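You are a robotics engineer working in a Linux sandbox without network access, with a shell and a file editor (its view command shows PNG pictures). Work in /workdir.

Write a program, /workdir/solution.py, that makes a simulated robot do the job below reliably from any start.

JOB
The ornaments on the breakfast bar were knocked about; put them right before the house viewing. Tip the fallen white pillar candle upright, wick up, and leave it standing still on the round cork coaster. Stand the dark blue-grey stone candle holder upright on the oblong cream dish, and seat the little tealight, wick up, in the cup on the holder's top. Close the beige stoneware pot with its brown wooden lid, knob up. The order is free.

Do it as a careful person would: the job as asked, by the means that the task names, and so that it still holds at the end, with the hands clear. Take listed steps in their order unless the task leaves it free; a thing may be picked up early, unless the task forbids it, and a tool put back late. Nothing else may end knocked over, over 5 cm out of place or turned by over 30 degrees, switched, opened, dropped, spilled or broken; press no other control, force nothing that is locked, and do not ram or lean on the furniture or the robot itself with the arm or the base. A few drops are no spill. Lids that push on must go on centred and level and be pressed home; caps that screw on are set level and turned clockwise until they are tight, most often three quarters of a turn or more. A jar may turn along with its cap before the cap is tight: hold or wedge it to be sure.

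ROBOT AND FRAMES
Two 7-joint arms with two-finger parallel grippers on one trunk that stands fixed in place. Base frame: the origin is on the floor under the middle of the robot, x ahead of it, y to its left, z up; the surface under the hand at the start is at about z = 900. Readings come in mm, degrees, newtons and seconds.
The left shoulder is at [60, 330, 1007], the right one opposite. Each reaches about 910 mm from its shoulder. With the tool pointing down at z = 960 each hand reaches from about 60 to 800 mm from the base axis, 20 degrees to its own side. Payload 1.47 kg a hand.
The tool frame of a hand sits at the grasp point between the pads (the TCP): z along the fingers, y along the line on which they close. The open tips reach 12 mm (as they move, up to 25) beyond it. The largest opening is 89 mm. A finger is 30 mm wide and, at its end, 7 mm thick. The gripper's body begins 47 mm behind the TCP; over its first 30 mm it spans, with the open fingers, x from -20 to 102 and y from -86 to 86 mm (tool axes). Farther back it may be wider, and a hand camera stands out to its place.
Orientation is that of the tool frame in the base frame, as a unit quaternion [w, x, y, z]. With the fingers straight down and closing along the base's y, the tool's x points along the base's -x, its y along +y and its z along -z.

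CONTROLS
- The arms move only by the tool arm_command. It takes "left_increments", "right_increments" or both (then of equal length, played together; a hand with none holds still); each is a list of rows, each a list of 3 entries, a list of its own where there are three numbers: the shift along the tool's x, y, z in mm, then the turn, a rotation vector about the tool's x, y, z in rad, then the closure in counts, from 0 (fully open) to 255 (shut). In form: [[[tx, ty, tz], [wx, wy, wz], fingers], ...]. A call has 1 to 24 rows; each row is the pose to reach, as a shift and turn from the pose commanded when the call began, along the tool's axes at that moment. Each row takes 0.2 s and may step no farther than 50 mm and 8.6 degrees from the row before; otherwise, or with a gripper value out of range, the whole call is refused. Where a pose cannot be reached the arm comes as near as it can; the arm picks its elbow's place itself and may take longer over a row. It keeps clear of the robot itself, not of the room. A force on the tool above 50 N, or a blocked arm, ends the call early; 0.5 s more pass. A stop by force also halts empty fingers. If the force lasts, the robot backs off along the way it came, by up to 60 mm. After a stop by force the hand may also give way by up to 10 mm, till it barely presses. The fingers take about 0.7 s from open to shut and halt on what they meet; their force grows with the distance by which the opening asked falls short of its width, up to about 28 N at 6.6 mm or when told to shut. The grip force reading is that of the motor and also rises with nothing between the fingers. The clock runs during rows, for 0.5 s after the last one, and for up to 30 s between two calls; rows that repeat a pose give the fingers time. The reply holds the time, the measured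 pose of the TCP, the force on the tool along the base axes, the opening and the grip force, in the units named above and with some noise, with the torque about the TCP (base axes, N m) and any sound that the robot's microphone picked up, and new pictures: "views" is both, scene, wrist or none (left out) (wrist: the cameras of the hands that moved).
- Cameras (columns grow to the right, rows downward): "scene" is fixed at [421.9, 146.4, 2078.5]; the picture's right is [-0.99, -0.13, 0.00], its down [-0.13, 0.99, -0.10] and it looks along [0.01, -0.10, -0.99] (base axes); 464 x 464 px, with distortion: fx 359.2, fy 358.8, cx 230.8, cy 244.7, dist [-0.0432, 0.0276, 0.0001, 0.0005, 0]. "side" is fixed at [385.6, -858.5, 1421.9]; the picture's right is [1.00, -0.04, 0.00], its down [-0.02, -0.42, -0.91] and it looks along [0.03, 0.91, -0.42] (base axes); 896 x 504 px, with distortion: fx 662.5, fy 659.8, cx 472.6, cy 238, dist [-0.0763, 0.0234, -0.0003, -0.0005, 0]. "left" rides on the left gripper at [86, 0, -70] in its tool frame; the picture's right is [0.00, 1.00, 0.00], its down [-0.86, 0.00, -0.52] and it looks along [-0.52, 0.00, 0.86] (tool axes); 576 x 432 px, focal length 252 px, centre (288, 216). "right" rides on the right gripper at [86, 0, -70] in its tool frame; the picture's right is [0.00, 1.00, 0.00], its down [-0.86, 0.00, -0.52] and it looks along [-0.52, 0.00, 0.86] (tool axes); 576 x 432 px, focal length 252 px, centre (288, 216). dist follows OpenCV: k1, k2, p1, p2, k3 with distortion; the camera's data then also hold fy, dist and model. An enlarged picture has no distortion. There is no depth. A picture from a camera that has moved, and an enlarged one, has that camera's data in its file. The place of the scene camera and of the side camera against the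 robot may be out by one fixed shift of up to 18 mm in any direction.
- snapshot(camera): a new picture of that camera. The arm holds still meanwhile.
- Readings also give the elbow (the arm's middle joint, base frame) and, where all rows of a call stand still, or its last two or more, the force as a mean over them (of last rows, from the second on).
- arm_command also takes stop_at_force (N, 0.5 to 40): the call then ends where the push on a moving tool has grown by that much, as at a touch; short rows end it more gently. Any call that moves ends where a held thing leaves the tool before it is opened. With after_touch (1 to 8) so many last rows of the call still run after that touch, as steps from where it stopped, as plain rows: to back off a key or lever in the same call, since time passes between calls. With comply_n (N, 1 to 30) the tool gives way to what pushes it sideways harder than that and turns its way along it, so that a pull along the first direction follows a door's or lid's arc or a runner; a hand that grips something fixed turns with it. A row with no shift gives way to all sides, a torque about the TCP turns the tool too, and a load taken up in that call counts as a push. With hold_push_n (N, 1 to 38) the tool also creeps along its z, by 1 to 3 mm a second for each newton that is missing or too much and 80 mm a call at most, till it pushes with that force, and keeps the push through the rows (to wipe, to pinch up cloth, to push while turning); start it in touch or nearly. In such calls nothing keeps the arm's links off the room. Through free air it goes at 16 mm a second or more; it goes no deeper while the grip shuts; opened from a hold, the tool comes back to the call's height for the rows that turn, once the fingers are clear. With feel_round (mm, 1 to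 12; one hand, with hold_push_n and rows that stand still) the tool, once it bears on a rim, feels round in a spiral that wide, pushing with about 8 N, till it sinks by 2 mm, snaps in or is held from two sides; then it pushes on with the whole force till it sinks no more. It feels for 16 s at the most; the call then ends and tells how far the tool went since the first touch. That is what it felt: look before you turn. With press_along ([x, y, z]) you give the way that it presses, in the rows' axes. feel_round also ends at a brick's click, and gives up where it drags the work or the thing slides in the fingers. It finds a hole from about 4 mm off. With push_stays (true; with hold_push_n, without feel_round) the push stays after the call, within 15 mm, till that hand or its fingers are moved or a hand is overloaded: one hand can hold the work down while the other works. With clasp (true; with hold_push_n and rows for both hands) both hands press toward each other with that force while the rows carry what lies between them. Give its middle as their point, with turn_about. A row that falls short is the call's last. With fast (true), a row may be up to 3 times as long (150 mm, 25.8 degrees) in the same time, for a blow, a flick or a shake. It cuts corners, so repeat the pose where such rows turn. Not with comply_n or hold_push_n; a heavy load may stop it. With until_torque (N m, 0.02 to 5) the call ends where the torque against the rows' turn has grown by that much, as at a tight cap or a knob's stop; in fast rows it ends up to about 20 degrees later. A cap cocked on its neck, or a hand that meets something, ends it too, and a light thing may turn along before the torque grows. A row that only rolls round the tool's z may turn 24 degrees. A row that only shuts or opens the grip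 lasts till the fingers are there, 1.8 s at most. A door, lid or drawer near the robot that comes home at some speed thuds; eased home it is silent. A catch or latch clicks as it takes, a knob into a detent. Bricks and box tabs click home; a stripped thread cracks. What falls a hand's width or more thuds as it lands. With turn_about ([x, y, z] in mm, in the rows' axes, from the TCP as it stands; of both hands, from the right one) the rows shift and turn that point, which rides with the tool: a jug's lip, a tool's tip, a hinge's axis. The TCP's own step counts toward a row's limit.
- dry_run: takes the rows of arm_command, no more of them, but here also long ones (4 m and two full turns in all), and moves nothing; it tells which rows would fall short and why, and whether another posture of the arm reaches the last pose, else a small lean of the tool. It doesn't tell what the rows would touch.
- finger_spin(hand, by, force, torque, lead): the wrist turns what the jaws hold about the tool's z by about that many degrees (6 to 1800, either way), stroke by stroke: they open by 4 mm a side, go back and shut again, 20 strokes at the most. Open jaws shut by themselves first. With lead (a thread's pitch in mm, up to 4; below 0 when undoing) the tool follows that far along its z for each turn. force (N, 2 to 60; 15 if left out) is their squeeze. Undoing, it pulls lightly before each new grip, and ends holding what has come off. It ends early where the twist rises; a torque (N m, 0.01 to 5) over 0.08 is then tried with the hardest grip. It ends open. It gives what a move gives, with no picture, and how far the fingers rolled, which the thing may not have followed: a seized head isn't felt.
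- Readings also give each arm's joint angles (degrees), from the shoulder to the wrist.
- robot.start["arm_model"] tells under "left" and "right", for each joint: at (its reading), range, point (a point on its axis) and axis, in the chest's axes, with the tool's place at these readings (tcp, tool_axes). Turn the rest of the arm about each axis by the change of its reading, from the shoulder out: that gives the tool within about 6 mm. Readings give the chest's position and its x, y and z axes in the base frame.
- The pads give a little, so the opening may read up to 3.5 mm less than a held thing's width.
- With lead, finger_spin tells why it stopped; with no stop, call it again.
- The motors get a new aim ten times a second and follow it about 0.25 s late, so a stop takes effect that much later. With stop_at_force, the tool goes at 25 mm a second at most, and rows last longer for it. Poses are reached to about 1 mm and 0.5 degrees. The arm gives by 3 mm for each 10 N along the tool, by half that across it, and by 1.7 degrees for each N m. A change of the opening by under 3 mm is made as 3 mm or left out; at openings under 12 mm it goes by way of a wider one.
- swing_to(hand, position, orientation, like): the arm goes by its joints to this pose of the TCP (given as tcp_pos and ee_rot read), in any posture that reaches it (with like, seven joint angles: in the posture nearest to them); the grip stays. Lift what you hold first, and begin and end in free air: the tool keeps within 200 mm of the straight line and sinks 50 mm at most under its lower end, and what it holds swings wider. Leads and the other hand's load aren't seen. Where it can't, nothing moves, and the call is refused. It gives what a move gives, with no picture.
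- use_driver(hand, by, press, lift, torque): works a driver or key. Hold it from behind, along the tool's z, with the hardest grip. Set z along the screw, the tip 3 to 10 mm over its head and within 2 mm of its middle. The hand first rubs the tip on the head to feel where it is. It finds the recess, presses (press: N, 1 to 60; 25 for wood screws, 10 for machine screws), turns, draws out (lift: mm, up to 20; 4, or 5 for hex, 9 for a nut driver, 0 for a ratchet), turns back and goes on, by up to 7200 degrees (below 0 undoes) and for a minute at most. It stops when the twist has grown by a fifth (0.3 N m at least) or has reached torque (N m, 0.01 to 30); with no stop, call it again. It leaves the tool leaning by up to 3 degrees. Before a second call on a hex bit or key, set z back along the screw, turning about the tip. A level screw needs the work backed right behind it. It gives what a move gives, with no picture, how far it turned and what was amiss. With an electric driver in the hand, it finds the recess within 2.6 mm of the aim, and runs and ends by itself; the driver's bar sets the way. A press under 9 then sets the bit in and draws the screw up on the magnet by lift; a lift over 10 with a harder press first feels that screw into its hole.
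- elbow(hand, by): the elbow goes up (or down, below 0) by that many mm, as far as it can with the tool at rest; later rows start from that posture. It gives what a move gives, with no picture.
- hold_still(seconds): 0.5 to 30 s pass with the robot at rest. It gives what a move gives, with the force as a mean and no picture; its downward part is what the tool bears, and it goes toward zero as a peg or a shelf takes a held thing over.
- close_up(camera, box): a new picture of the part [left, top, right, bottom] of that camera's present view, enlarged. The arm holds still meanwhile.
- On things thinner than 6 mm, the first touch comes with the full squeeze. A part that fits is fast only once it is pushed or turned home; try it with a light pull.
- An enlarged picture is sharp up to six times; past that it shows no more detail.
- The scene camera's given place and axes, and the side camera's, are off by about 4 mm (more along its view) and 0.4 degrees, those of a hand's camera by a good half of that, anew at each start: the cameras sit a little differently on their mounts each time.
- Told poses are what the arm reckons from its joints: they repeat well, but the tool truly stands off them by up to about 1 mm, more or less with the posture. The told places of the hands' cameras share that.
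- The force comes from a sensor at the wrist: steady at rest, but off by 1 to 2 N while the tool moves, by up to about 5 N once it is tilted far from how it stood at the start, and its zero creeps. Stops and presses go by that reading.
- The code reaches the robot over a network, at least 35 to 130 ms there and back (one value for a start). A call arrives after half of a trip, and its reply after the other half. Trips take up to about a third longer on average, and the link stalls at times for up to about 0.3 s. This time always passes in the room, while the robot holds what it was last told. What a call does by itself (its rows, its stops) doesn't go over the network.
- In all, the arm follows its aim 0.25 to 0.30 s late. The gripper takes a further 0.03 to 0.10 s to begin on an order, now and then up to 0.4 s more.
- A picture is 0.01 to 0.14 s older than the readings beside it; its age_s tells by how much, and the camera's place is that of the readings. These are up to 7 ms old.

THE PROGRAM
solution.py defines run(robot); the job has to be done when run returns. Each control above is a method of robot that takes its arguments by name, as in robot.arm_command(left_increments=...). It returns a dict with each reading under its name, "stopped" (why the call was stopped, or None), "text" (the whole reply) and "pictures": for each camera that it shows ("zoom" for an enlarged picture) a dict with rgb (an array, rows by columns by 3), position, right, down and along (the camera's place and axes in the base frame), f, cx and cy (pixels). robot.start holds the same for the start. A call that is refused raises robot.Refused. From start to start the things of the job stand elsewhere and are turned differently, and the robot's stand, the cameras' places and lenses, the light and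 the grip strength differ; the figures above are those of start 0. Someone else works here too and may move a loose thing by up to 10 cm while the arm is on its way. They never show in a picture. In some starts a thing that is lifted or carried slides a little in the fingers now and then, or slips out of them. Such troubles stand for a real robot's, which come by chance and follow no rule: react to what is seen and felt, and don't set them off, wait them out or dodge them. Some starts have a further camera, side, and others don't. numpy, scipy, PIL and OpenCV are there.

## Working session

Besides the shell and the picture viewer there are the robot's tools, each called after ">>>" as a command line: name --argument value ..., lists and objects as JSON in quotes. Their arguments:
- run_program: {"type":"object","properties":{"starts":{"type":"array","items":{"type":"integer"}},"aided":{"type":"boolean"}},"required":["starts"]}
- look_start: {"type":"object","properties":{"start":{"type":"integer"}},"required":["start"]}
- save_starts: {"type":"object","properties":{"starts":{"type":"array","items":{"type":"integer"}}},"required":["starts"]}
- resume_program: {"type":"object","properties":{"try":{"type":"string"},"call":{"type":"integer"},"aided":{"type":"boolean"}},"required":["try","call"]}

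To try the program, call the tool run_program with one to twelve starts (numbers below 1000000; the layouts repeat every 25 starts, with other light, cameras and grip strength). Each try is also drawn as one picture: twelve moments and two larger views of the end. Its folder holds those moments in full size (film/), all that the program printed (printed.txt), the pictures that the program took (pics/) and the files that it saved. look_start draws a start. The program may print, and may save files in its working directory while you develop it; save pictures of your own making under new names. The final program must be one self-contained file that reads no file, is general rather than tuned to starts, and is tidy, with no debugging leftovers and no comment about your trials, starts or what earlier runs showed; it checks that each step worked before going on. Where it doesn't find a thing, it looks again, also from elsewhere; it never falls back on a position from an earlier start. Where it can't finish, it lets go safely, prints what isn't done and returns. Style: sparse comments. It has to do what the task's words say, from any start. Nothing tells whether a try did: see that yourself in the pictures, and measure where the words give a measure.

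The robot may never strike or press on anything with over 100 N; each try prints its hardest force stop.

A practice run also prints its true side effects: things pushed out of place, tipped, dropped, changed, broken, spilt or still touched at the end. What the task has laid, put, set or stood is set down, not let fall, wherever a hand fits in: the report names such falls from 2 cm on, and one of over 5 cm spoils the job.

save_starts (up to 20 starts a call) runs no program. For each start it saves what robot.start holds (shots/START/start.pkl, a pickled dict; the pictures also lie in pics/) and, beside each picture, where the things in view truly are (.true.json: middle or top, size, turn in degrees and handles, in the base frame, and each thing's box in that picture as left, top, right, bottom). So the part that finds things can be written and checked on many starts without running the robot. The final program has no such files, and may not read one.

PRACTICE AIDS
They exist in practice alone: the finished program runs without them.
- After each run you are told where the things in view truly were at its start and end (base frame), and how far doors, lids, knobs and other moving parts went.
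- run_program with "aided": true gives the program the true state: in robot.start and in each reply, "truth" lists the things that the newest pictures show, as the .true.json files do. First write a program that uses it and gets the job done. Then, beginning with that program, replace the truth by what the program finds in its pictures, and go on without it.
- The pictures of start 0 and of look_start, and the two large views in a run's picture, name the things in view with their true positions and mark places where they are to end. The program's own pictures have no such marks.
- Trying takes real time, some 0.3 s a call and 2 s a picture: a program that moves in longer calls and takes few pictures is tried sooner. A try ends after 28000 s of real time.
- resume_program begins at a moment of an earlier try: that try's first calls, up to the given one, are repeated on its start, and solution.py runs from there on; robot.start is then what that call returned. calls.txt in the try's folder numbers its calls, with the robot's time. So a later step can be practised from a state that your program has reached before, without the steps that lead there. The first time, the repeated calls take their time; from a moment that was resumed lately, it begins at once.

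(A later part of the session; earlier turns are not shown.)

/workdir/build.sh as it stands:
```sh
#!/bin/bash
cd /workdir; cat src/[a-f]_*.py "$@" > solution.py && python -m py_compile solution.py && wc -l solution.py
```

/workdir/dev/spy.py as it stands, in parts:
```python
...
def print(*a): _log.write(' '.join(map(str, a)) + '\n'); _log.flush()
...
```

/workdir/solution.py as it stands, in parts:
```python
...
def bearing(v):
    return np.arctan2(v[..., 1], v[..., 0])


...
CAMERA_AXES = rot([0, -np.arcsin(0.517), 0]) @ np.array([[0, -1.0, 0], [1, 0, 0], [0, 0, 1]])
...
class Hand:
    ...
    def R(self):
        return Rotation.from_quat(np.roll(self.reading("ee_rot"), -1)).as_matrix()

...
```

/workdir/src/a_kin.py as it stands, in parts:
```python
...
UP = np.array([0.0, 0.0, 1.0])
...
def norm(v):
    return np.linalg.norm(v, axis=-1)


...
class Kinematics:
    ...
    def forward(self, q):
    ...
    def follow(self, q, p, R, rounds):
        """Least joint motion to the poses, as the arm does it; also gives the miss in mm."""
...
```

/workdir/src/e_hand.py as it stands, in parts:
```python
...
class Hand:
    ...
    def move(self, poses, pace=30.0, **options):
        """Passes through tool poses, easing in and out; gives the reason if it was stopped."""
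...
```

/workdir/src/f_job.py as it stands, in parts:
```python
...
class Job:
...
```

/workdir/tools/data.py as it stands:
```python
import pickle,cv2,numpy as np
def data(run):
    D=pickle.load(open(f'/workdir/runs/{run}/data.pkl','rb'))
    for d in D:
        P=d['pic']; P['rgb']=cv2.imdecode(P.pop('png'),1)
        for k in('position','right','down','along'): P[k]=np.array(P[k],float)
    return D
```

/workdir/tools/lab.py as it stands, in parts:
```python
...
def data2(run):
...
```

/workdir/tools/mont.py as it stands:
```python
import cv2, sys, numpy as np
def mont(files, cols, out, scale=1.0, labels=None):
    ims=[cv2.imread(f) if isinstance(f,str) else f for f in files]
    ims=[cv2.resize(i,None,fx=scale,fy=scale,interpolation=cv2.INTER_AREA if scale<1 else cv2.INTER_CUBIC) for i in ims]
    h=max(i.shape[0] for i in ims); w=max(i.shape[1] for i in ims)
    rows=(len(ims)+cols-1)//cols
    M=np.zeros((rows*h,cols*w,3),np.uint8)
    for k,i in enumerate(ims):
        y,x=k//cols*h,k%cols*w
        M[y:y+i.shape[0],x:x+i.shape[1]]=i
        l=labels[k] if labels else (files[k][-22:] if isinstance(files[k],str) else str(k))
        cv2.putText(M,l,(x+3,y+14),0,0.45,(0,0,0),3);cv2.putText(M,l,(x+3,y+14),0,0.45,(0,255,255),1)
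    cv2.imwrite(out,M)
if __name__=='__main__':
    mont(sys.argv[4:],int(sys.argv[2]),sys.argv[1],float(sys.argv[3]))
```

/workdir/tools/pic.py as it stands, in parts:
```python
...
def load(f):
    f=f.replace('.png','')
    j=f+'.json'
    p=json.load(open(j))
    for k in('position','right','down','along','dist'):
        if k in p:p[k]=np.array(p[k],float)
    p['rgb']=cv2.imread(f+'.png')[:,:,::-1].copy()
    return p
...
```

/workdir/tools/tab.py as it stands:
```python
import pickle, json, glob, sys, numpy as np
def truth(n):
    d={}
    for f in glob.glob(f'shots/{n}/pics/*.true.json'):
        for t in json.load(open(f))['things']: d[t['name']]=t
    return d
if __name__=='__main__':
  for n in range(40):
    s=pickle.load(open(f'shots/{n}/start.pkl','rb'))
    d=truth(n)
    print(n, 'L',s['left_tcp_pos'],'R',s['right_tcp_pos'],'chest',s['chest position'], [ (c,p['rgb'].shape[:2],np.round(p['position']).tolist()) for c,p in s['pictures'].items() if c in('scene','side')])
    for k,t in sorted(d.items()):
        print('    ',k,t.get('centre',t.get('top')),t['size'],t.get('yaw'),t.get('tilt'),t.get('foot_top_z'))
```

View /workdir/runs/028_start108/film.png

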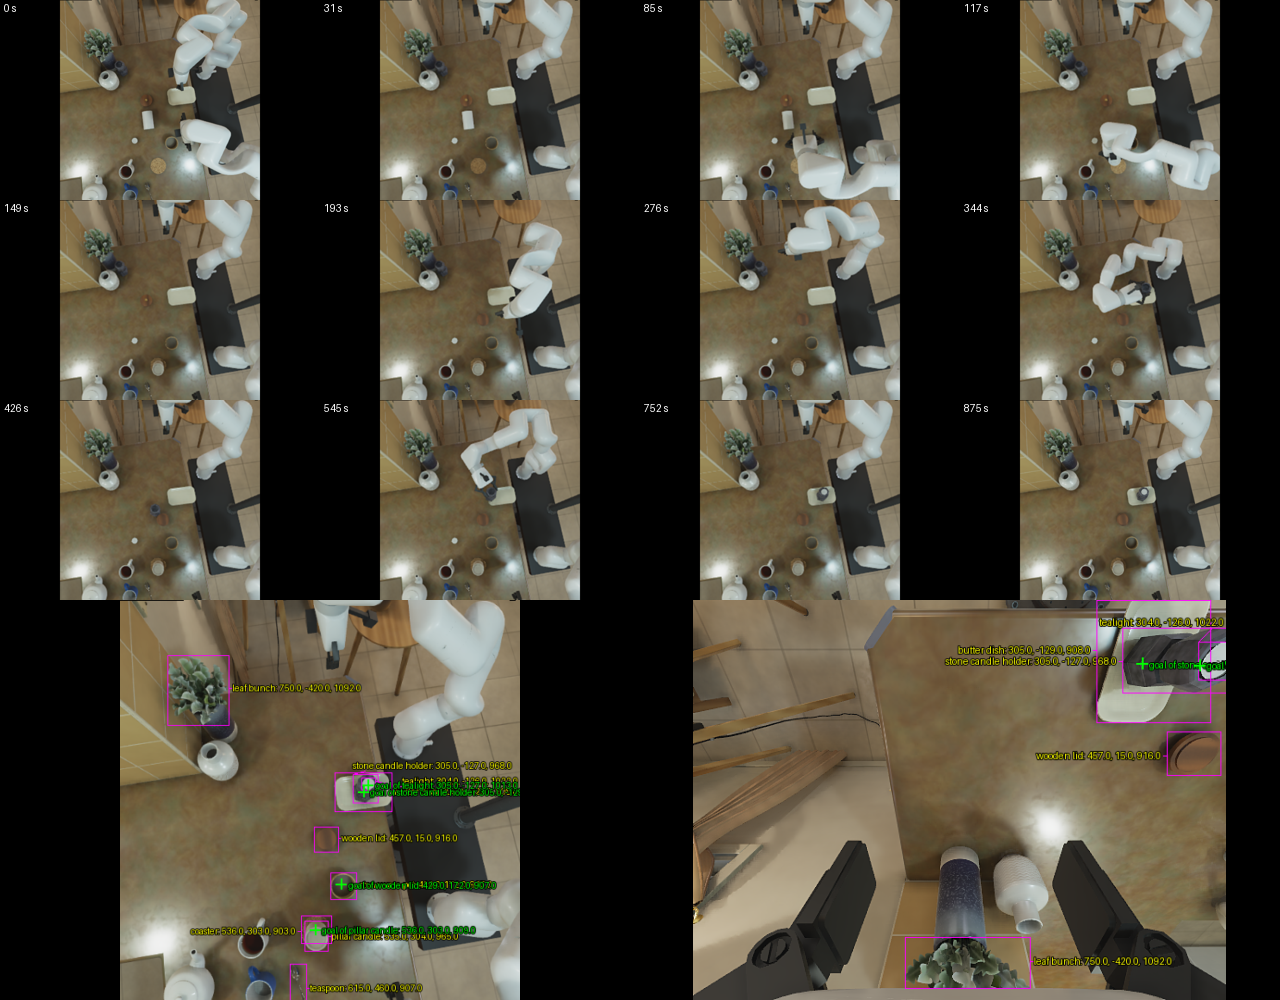

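```bash
cd /workdir; ls runs/028_start108 runs/028_start108/film; ls runs/028_start108/pics | grep png | tr '\n' ' ' | cut -c1-2500; echo; awk '{printf "%s:%s:%s ", $1,$2,substr($4,1,5)}' runs/028_start108/calls.txt | cut -c1-2600
```

```text
runs/028_start108:
calls.txt
film
film.png
pics
printed.txt
solution.py

runs/028_start108/film:
00_0s.png
01_31s.png
02_85s.png
03_117s.png
04_149s.png
05_193s.png
06_276s.png
07_344s.png
08_426s.png
09_545s.png
10_752s.png
11_875s.png
000_left.png 000_right.png 000_scene.png 000_side.png 001_left.png 005_left.png 006_right.png 010_right.png 011_left.png 012_right.png 015_left.png 020_right.png 024_left.png 027_left.png 031_right.png 033_right.png 036_left.png 037_zoom.png 038_right.png 039_zoom.png 045_left.png 047_left.png 051_left.png 054_left.png 056_left.png 059_left.png 061_left.png 063_left.png 067_left.png 071_left.png 074_left.png 079_left.png 080_right.png 082_left.png 083_zoom.png 084_right.png 090_right.png 092_right.png 095_right.png 098_right.png 106_left.png 107_right.png 110_left.png 114_right.png 117_left.png 120_left.png 123_right.png 126_right.png 130_left.png 132_left.png 135_right.png 138_right.png 144_right.png 146_right.png 150_right.png 152_right.png 154_right.png 156_right.png 159_right.png 161_right.png 164_right.png 166_right.png 170_right.png 172_right.png 175_right.png 177_right.png 181_right.png 183_right.png 184_right.png 186_right.png 188_right.png 191_right.png 194_right.png 197_right.png 204_left.png 205_right.png 207_left.png 211_right.png 214_left.png 216_left.png 220_right.png 222_right.png 226_left.png 228_left.png 231_right.png 233_right.png 239_right.png 241_right.png 244_right.png 246_right.png 248_right.png 251_right.png 254_right.png 257_right.png 260_right.png 265_left.png 266_right.png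 268_left.png 271_right.png 275_left.png 277_left.png 280_right.png 282_right.png 285_left.png 287_left.png 291_right.png 293_right.png 299_left.png 301_left.png 304_left.png 306_left.png 308_left.png 311_left.png 314_left.png 317_left.png 322_left.png 323_right.png 325_left.png 328_right.png 331_left.png 333_left.png 337_right.png 339_right.png 342_left.png 344_left.png 347_right.png 349_right.png 351_left.png 353_right.png 354_zoom.png 355_left.png 356_right.png 358_left.png 361_right.png 364_left.png 366_left.png 370_right.png 372_right.png 375_left.png 377_left.png 380_right.png 382_right.png 

1:0.1:snaps 2:2.0:arm_c 3:8.4:swing 4:8.6:snaps 5:9.0:snaps 6:10.4:arm_c 7:16.9:swing 8:17.0:snaps 9:17.4:snaps 10:17.6:snaps 11:24.4:swing 12:24.5:snaps 13:31.2:swing 14:37.8:swing 15:37.9:snaps 16:44.6:swing 17:48.2:swing 18:48.3:snaps 19:50.3:swing 20:50.4:snaps 21:54.3:swing 22:57.6:swing 23:57.7:snaps 24:59.6:swing 25:59.7:snaps 26:63.6:swing 27:63.6:snaps 28:64.4:close 29:65.4:snaps 30:66.2:close 31:84.8:swing 32:86.3:arm_c 33:97.3:arm_c 34:97.7:snaps 35:101.7:arm_c 36:102.0:snaps 37:104.1:arm_c 38:106.3:arm_c 39:106.5:snaps 40:109.7:arm_c 41:110.0:snaps 42:112.9:arm_c 43:113.2:snaps 44:117.3:arm_c 45:117.7:snaps 46:120.6:arm_c 47:120.8:snaps 48:122.9:arm_c 49:123.2:snaps 50:125.7:arm_c 51:127.5:arm_c 52:127.8:snaps 53:130.1:arm_c 54:132.6:arm_c 55:133.1:snaps 56:136.1:arm_c 57:138.1:arm_c 58:138.3:snaps 59:141.5:arm_c 60:143.2:arm_c 61:148.5:swing 62:148.8:snaps 63:149.2:snaps 64:149.9:snaps 65:150.3:close 66:150.7:snaps 67:157.5:swing 68:159.7:arm_c 69:170.1:arm_c 70:170.7:snaps 71:174.6:arm_c 72:174.9:snaps 73:176.6:arm_c 74:178.4:arm_c 75:178.6:snaps 76:182.2:arm_c 77:182.6:snaps 78:184.6:arm_c 79:186.4:arm_c 80:188.5:arm_c 81:191.1:arm_c 82:192.9:arm_c 83:197.8:swing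 84:198.1:snaps 85:198.5:snaps 86:205.8:swing 87:206.8:snaps 88:213.7:swing 89:220.6:swing 90:221.4:snaps 91:228.4:swing 92:232.1:swing 93:232.3:snaps 94:234.8:swing 95:235.0:snaps 96:239.1:swing 97:242.6:swing 98:242.8:snaps 99:245.0:swing 100:245.6:snaps 101:249.7:swing 102:259.3:swing 103:259.8:snaps 104:263.9:swing 105:264.3:snaps 106:266.6:swing 107:271.6:swing 108:271.9:snaps 109:276.0:swing 110:276.8:snaps 111:279.0:swing 112:290.1:swing 113:291.8:arm_c 114:301.2:arm_c 115:301.5:snaps 116:305.5:arm_c 117:305.7:snaps 118:307.6:arm_c 119:310.3:arm_c 120:310.5:snaps 121:314.0:arm_c 122:314.3:snaps 123:317.9:arm_c 124:318.1:snaps 125:321.5:arm_c 126:321.7:snaps 127:326.1:arm_c 128:326.6:snaps 129:330.8:arm_c 130:331.1:snaps 131:333.6:arm_c 132:337.7:arm_c 133:338.0:snaps 134:340.5:arm_c 135:340.7:snaps 136:343.6:arm_c 137:345.9:arm_c 138:346.2:snaps 139:348.9:arm_c 140:349.1:snaps 141:353.9:arm_c 142:356.0:arm_c 143:356.3:snaps 144:358.8:arm_c 145:359.1:snaps 146:361.7:arm_c 147:364.1:arm_c 148:364.3:snaps 149:366.8:arm_c 150:367.0:snaps 151:368.8:snaps 152:372.8:arm_c 153:373.0:snaps 154:376.1:arm_c 155:376.3:snaps 156:381.2:arm_c 157:381.7:snaps 158:384.4:arm_c 159:391.0:arm_c 160:391.2:snaps 161:394.2:arm_c 162:396.8:arm_c 163:397.0:snaps 164:399.6:arm_c 165:401.6:arm_c 166:404.7:arm_c 167:406.3:arm_c 168:410.6:swing 169:410.9:snaps 170:411.3:snaps 171:418.4:swing 172:418.7:s
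```

```bash
cd /workdir && python - <<'EOF'
from PIL import Image, ImageDraw
import json
d='runs/028_start108/pics/'
names=['092_right','095_right','098_right','114_right','110_left','146_right','159_right','161_right','164_right','166_right','170_right','177_right']
M=Image.new('RGB',(4*400,3*300))
for i,n in enumerate(names):
    im=Image.open(d+n+'.png').convert('RGB').resize((400,300))
    ImageDraw.Draw(im).text((4,4),n,fill='yellow')
    M.paste(im,(i%4*400,i//4*300))
M.save('dev/m1.png')
print(open(d+'098_right.json').read()[:400])
EOF
```

```text
{"position": [460.9, 174.8, 1109.2], "right": [1.0, 0.0066, 0.0009], "down": [0.0051, -0.8559, 0.5172], "along": [0.0041, -0.5172, -0.8559], "f": 252.1, "cx": 288.0, "cy": 216.0, "age_s": 0.041}
```

View /workdir/dev/m1.png

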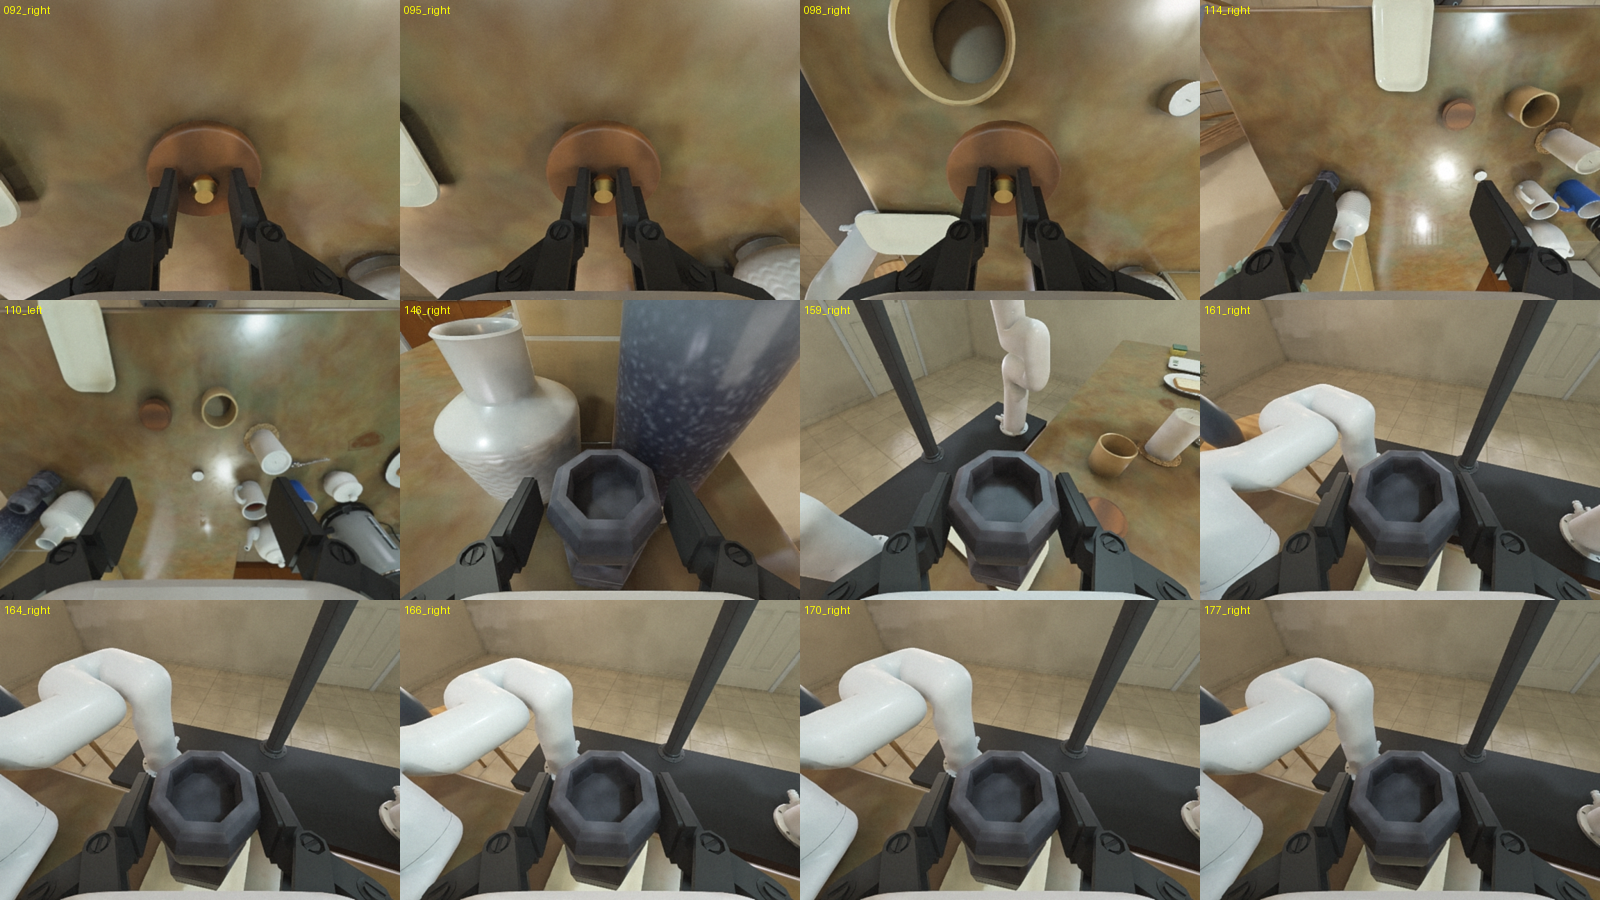

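```bash
cd /workdir && python - <<'EOF'
import json,numpy as np
np.set_printoptions(precision=1,suppress=True)
exec(open('solution.py').read())
for n in (146,150,152,154,156,159,161,164,166,170,172,175,177,181,183,184,186):
    j=json.load(open(f'runs/028_start108/pics/{n:03d}_right.json'))
    A=np.array([j['right'],j['down'],j['along']]).T; R=A@CAMERA_AXES.T; p=np.array(j['position'])-R@[86,0,-70]
    print(n,p,'yaw %.0f tilt %.0f roll %.1f'%(np.degrees(bearing(R[:,2])),np.degrees(np.arcsin(R[2,0])),np.degrees(R[2,1])))
EOF
cat dev/t25.py; cat tools/lab.py | head -60; cat dev/cases.py | head -30
```

```text
146 [ 676.1 -370.8 1004.9] yaw -0 tilt 75 roll 0.3
150 [ 585.9 -371.2 1026.5] yaw -0 tilt 75 roll 0.5
152 [ 514.4 -315.3 1061.5] yaw 28 tilt 75 roll 0.3
154 [ 444.9 -258.2 1061.2] yaw 56 tilt 75 roll 0.1
156 [ 376.4 -199.1 1060.4] yaw 84 tilt 75 roll 0.2
159 [ 357.  -174.4 1156.7] yaw 126 tilt 74 roll 0.1
161 [ 315.  -126.3 1156.9] yaw -163 tilt 74 roll 0.2
164 [ 313.1 -125.2 1085.6] yaw -163 tilt 73 roll -0.1
166 [ 312.4 -125.4 1105.4] yaw -163 tilt 73 roll -0.0
170 [ 312.6 -125.1 1083.9] yaw -162 tilt 73 roll -0.3
172 [ 313.3 -125.  1103.9] yaw -162 tilt 73 roll -0.1
175 [ 313.9 -125.3 1081.9] yaw -162 tilt 73 roll -0.5
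177 [ 313.1 -125.6 1101.5] yaw -162 tilt 73 roll -0.3
181 [ 312.8 -124.4 1079.1] yaw -162 tilt 72 roll -0.5
183 [ 313.8 -124.9 1099.7] yaw -162 tilt 73 roll -0.4
184 [ 313.8 -124.9 1099.6] yaw -162 tilt 73 roll -0.4
186 [ 387.2 -102.6 1156.5] yaw 156 tilt 73 roll -0.2
exec(open('/workdir/tools/lab.py').read())
MID = dict(candle=59.5, coaster=3, holder=62, dish=8, tealight=8, lid=16, pot=37)
# run:name:lastview
for a in sys.argv[1:]:
    run,name,n=a.split(':'); n=int(n); D=data2(run); S=[]
    while not D[n]['tag']=='survey' or D[n]['zoom']: n-=1
    while D[n]['tag'].startswith('survey') and len(S)<8 and n>0:
        if D[n]['tag']=='survey': S.append(D[n])
        n-=1
    V=[V2(d) for d in S]; T={k:true_thing(k,t) for k,t in S[0]['truth'].items()}; t=S[0]['truth'][name]
    t0=time.time(); F=search(name,V,[v for k,v in T.items() if k!=name and not(k=='candle' and v.lean>30)],goal_on(T[GOALS[name].onto],name)); th=F[0][1]
    print(a,len(V),f'{time.time()-t0:.0f}s',np.array([f[0] for f in F]),'err',th.at(MID[name])-t['centre'],f"lean {th.lean:.1f}/{t['tilt']} yaw {(np.degrees(bearing(th.R[:,0]))+22-t['yaw'])%180:.0f}")
import sys,glob,pickle,time,json
sys.path.insert(0,'/workdir/tools')
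from data import data
from mont import mont
exec(''.join(open(f).read() for f in sorted(glob.glob('/workdir/src/[a-f]_*.py'))))
np.set_printoptions(precision=2,suppress=True,linewidth=200)
def true_thing(n,t,ax=None):
    tilt=np.radians(t['tilt']); ax=heading(np.radians(89.))*np.sin(tilt)+UP*np.cos(tilt) if ax is None else ax
    th=Thing(n,np.array(t['centre'],float),rot(turning(UP,ax))@rot(UP*np.radians(t['yaw']-(22 if n=='holder' else 0))))
    th.foot=th.foot-ax*dict(candle=59.5,coaster=3,holder=62,dish=8,tealight=8.5,lid=16,pot=37.5)[n]
    if n in('pot','tealight'): th.foot[2]+=.5
    return th
def view_of(d,mount=None):
    v=View(d['pic'],d['p'],d['R'],d['width'],CAMERA_PLACE if mount is None else mount); v.rgb=d['pic']['rgb']; v.d=d; return v
def draw(v,things,s=2,others=(),box=None,im=None):
    im=cv2.resize((255*(v.rgb[:,:,::-1]/255.)**.75).astype('uint8') if im is None else im,None,fx=s,fy=s,interpolation=cv2.INTER_CUBIC)
    for th in things:
        P,n,l,seen=v.outline(th,[o for o in others if o.name!=th.name]); px=v.project(P)
        for z,k in zip(px,seen):
            if abs(z)<3000: cv2.circle(im,(int((z.real+.5)*s),int((z.imag+.5)*s)),1,(0,255,0) if k else (0,0,255),-1)
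    if box is not None: im=im[box[1]*s:box[3]*s,box[0]*s:box[2]*s]
    return im

from tab import truth
NAMES={'pillar candle':'candle','coaster':'coaster','stone candle holder':'holder','butter dish':'dish','tealight':'tealight','wooden lid':'lid','stoneware pot':'pot'}
def start_views(n):
    s=pickle.load(open(f'/workdir/shots/{n}/start.pkl','rb')); T={NAMES[k]:t for k,t in truth(n).items() if k in NAMES}
    return [dict(tag='start',side=side,p=np.array(s[side+'_tcp_pos']),R=Rotation.from_quat(np.roll(s[side+'_ee_rot'],-1)).as_matrix(),width=88.8,held=None,pic=s['pictures'][side],truth=T) for side in('left','right')]
def tabletone(v):
    px=v.project(grid(*WORK_AREA,8).reshape(-1,3)+UP*TABLE); ok=sample(v.free,px)>.99
    return np.median(sample(v.tone,px[ok]),0)
def prepared(D,tag='survey'):
    out={}
    for side in('left','right'):
        S=[d for d in D if d['tag']==tag and d['side']==side]; m=camera_mount([d['pic'] for d in S])
        out[side]=(m,np.mean([tabletone(view_of(d,m)) for d in S],0))
    V=[]
    for d in D:
        v=view_of(d,out[d['side']][0]); v.bar_tone=out[d['side']][1]; V.append(v)
    return V
def data2(run):
    D=[]
    with open(f'/workdir/runs/{run}/data2.pkl','rb') as f:
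        while True:
            try: D.append(pickle.load(f))
            except EOFError: break
    cal={d['side']:(d['mount'],d['bar']) for d in D if d['bar'] is not None}
    for d in D:
        d['pic']['rgb']=cv2.imdecode(d['pic'].pop('png'),1); d['mount'],d['bar']=cal[d['side']]
    return D
def V2(d):
    v=View(d['pic'],d['p'],d['R'],d['width'],d['mount'],d['bar']); v.rgb=d['pic']['rgb']; v.d=d; return v
def things_of(d): return {k:Thing(k,*t) for k,t in d['things'].items()}
def bgr(d): return (255*(d['pic']['rgb'][:,:,::-1]/255.)**.75).astype('uint8')
CASES = {346: dict(holder=('free', 75), tealight=((10, 0), 0)),
         397: dict(holder=((0, 0), 72)),
         741: dict(holder=('free', 75), candle=('free', 70)),
         557: dict(holder=((0, 0), 75), candle=((0, 0), 70))}
```

```bash
cd /workdir && cat > dev/probe.py <<'EOF'


def run(robot):
    np.set_printoptions(precision=1, suppress=True, linewidth=200)
    job = Job(robot); h = job.hands[1]; h.closure = int((89.5 - 53) / 0.3535)
    print(h.p, np.degrees(h.q), np.degrees(h.arm.low), np.degrees(h.arm.high))
    p, R = h.p, h.R
    rows = [[((-UP * d) @ R).tolist(), [0, 0, 0], h.closure] for d in (30, 60, 90, 120, 135)]
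    print(robot.dry_run(right_increments=rows)['text'][:900])
    q = h.q[None]
    for d in (30, 60, 90, 120, 135):
        q, miss = h.arm.follow(q, (p - UP * d)[None], R[None], 4); print(d, np.degrees(q[0]), miss)
    print(h.move([(p - UP * 135, R)], stop_at_force=4))
    print(job.link.readings['text'][:1100])
EOF
./build.sh dev/probe.py; sed -n 129,134p runs/028_start108/calls.txt
```

```text
1374 solution.py
129 330.8 s arm_command
130 331.1 s snapshot
131 333.6 s arm_command
132 337.7 s arm_command
133 338.0 s snapshot
134 340.5 s arm_command
```

>>> resume_program --try "028_start108" --call 131

```text
start 108: the program ran to its end; ended at 339 s after 2 calls; force stops 0; side effects: candle holder is still touched; salt pot lid was dropped, not set down; picture: runs/029_start108/film.png
truly, at the start (base frame, mm): pillar candle middle [556.0, 5.0, 934.0], turned -2.0 degrees; coaster middle [535.0, 304.0, 903.0], turned -42.0 degrees; stone candle holder middle [684.0, -372.0, 962.0], turned -68.0 degrees; butter dish middle [305.0, -129.0, 908.0], turned 179.0 degrees; tealight middle [663.0, 122.0, 908.0], turned -67.0 degrees; candle holder cup top [684.0, -372.0, 1007.0], turned -90.0 degrees; wooden lid middle [550.0, -135.0, 916.0], turned -89.0 degrees; stoneware pot middle [429.0, 172.0, 937.0], turned 167.0 degrees
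truly, at the end (base frame, mm): pillar candle middle [535.0, 304.0, 965.0], turned -82.0 degrees; coaster middle [536.0, 303.0, 903.0], turned -42.0 degrees; stone candle holder middle [306.0, -127.0, 1040.0], turned 127.0 degrees; butter dish middle [305.0, -129.0, 908.0], turned 179.0 degrees; tealight middle [663.0, 122.0, 908.0], turned -67.0 degrees; candle holder cup top [305.0, -127.0, 1085.0], turned 105.0 degrees; wooden lid middle [458.0, 14.0, 916.0], turned 87.0 degrees; stoneware pot middle [429.0, 172.0, 937.0], turned 167.0 degrees; teaspoon middle [615.0, 460.0, 907.0], turned -82.0 degrees
[ 314.3 -125.7 1156.5] [164.8 -83.8 -66.5  75.3   3.1 137.8 -71. ] [-175. -116. -175.   -3. -175.  -95. -175.] [175. 118. 175. 181. 175. 178. 175.]
every row is in reach
30 [163.  -86.9 -67.6  79.   -0.5 136.9 -73.5] [0.]
60 [161.6 -89.8 -68.8  82.   -4.1 136.2 -75.8] [0.]
90 [160.4 -92.8 -70.1  84.5  -7.8 135.8 -77.9] [0.]
120 [159.3 -95.6 -71.5  86.4 -11.6 135.5 -80.1] [0.]
135 [158.9 -97.  -72.2  87.2 -13.5 135.5 -81.2] [0.]
stopped in row 4 (right hand): the arm was blocked (forearm on something outside)
t: 338.4
left_tcp_pos: [385.2, 429.9, 1280.2]
left_ee_rot: [0.0, -0.001, 1.0, -0.001]
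left_force: [-0.1, 0.3, 0.4]
left_torque: [-0.04, -0.02, 0.01]
left_grip_width: 87.8
left_grasp_force: 0.0
left_joint angles: [-73.0, -16.9, 39.2, 74.7, 12.1, 118.0, 150.8]
left_elbow: [77.9, 276.0, 1299.1]
right_tcp_pos: [312.1, -124.7, 1084.9]
right_ee_rot: [-0.589, -0.121, 0.794, -0.094]
right_force: [0.1, 0.4, -8.0]
right_torque: [-0.05, 0.3, 0.1]
right_grip_width: 66.5
right_grasp_force: 20.9
right_joint angles: [160.2, -87.5, -71.8, 83.4, -5.0, 135.8, -80.3]
right_elbow: [352.0, -382.1, 1036.1]
right joints allow a turn about the tool's z of: [310.0, -120.0]
the right forearm leant on something, up to 57 N
chest position: [-0.0, 0.1, 1007.0]
chest axes: [[1.0, 0.0, 0.0], [0.0, 1.0, 0.0], [0.0, 0.0, 1.0]]
hardest press of base, trunk or arm so far: 57 N
stops so far: 1
stopped in row 4 (right hand): the arm was blocked (forearm on something outside); the commanded pose is now the measured one
```

```bash
cd /workdir && grep -lE "blocked" runs/*/log.txt runs/*/printed.txt | tr '\n' ' '; grep -hE "blocked" runs/0[12]*/log.txt | cut -c1-150 | head; python - <<'EOF'
exec(open('/workdir/tools/lab.py').read())
s=pickle.load(open('/workdir/shots/0/start.pkl','rb'))
K=Kinematics(s['arm_model']['right'],s['chest position'])
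q=np.radians([[160.2,-87.5,-71.8,83.4,-5.0,135.8,-80.3]])
P,A,p,R=K.forward(q); print(P[0]); print(A[0]); print(p)
c=P[:,4]+((P[:,3]-P[:,4])*A[:,4]).sum(1)[:,None]*A[:,4]; print('corner',c, norm(c-P[:,3]), norm(c-P[:,5]))
# how low the corner and elbow get in logged pictures
rows=[]
for d in sorted(glob.glob('/workdir/runs/02[456]_start*/data2.pkl')):
    f=open(d,'rb'); lo=(9999,)
    while True:
        try: e=pickle.load(f)
        except Exception: break
        k=Kinematics(s['arm_model'][e['side']],s['chest position']); P,A,p,R=k.forward(e['q'][None])
        c=P[:,4]+((P[:,3]-P[:,4])*A[:,4]).sum(1)[:,None]*A[:,4]
        lo=min(lo,(round(min(c[0,2],P[0,3,2])),round(P[0,3,2]),e['load'][0] if e['load'] else ''))
    rows.append((lo,d[14:25]))
print(sorted(rows)[:14])
EOF
```

```text
runs/004_start0/printed.txt runs/029_start108/printed.txt [[  60.2  -329.9  1006.9 ]
 [  60.2  -329.9  1006.9 ]
 [ 335.65 -429.07 1019.61]
 [ 351.83 -381.8  1035.98]
 [ 563.64 -123.56 1144.48]
 [ 563.64 -123.56 1144.48]
 [ 448.98  -81.31 1128.27]]
[[ 0.    0.    1.  ]
 [-0.34 -0.94  0.  ]
 [ 0.94 -0.34  0.04]
 [-0.14 -0.28  0.95]
 [ 0.41  0.85  0.32]
 [-0.22 -0.24  0.94]
 [-0.91 -0.29 -0.29]]
[[ 312.29 -124.68 1084.97]]
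corner [[ 421.52 -415.9  1036.58]] [77.58] [342.5]
[((979, 979, 'holder'), '025_start76'), ((1129, 1129, 'lid'), '024_start65'), ((1157, 1157, ''), '026_start86'), ((1161, 1161, 'lid'), '024_start63'), ((1161, 1161, 'lid'), '026_start88'), ((1163, 1163, ''), '026_start85'), ((1164, 1164, ''), '025_start78'), ((1164, 1164, 'lid'), '025_start79'), ((1164, 1164, 'tealight'), '024_start64'), ((1164, 1164, 'tealight'), '026_start89'), ((1166, 1166, 'lid'), '025_start70'), ((1170, 1170, ''), '024_start68'), ((1184, 1184, ''), '024_start61'), ((1184, 1184, ''), '026_start81')]
```

```bash
cd /workdir && python - <<'EOF'
from PIL import Image
import glob
a=Image.open('runs/028_start108/film/07_344s.png').convert('RGB'); print(a.size)
b=Image.open('runs/028_start108/pics/000_side.png').convert('RGB'); print(b.size)
a=a.resize((600,600*a.size[1]//a.size[0]))
M=Image.new('RGB',(600+b.size[0],max(a.size[1],b.size[1]))); M.paste(a,(0,0)); M.paste(b,(600,0)); M.save('dev/m1.png')
EOF
```

```text
(640, 400)
(896, 504)
```

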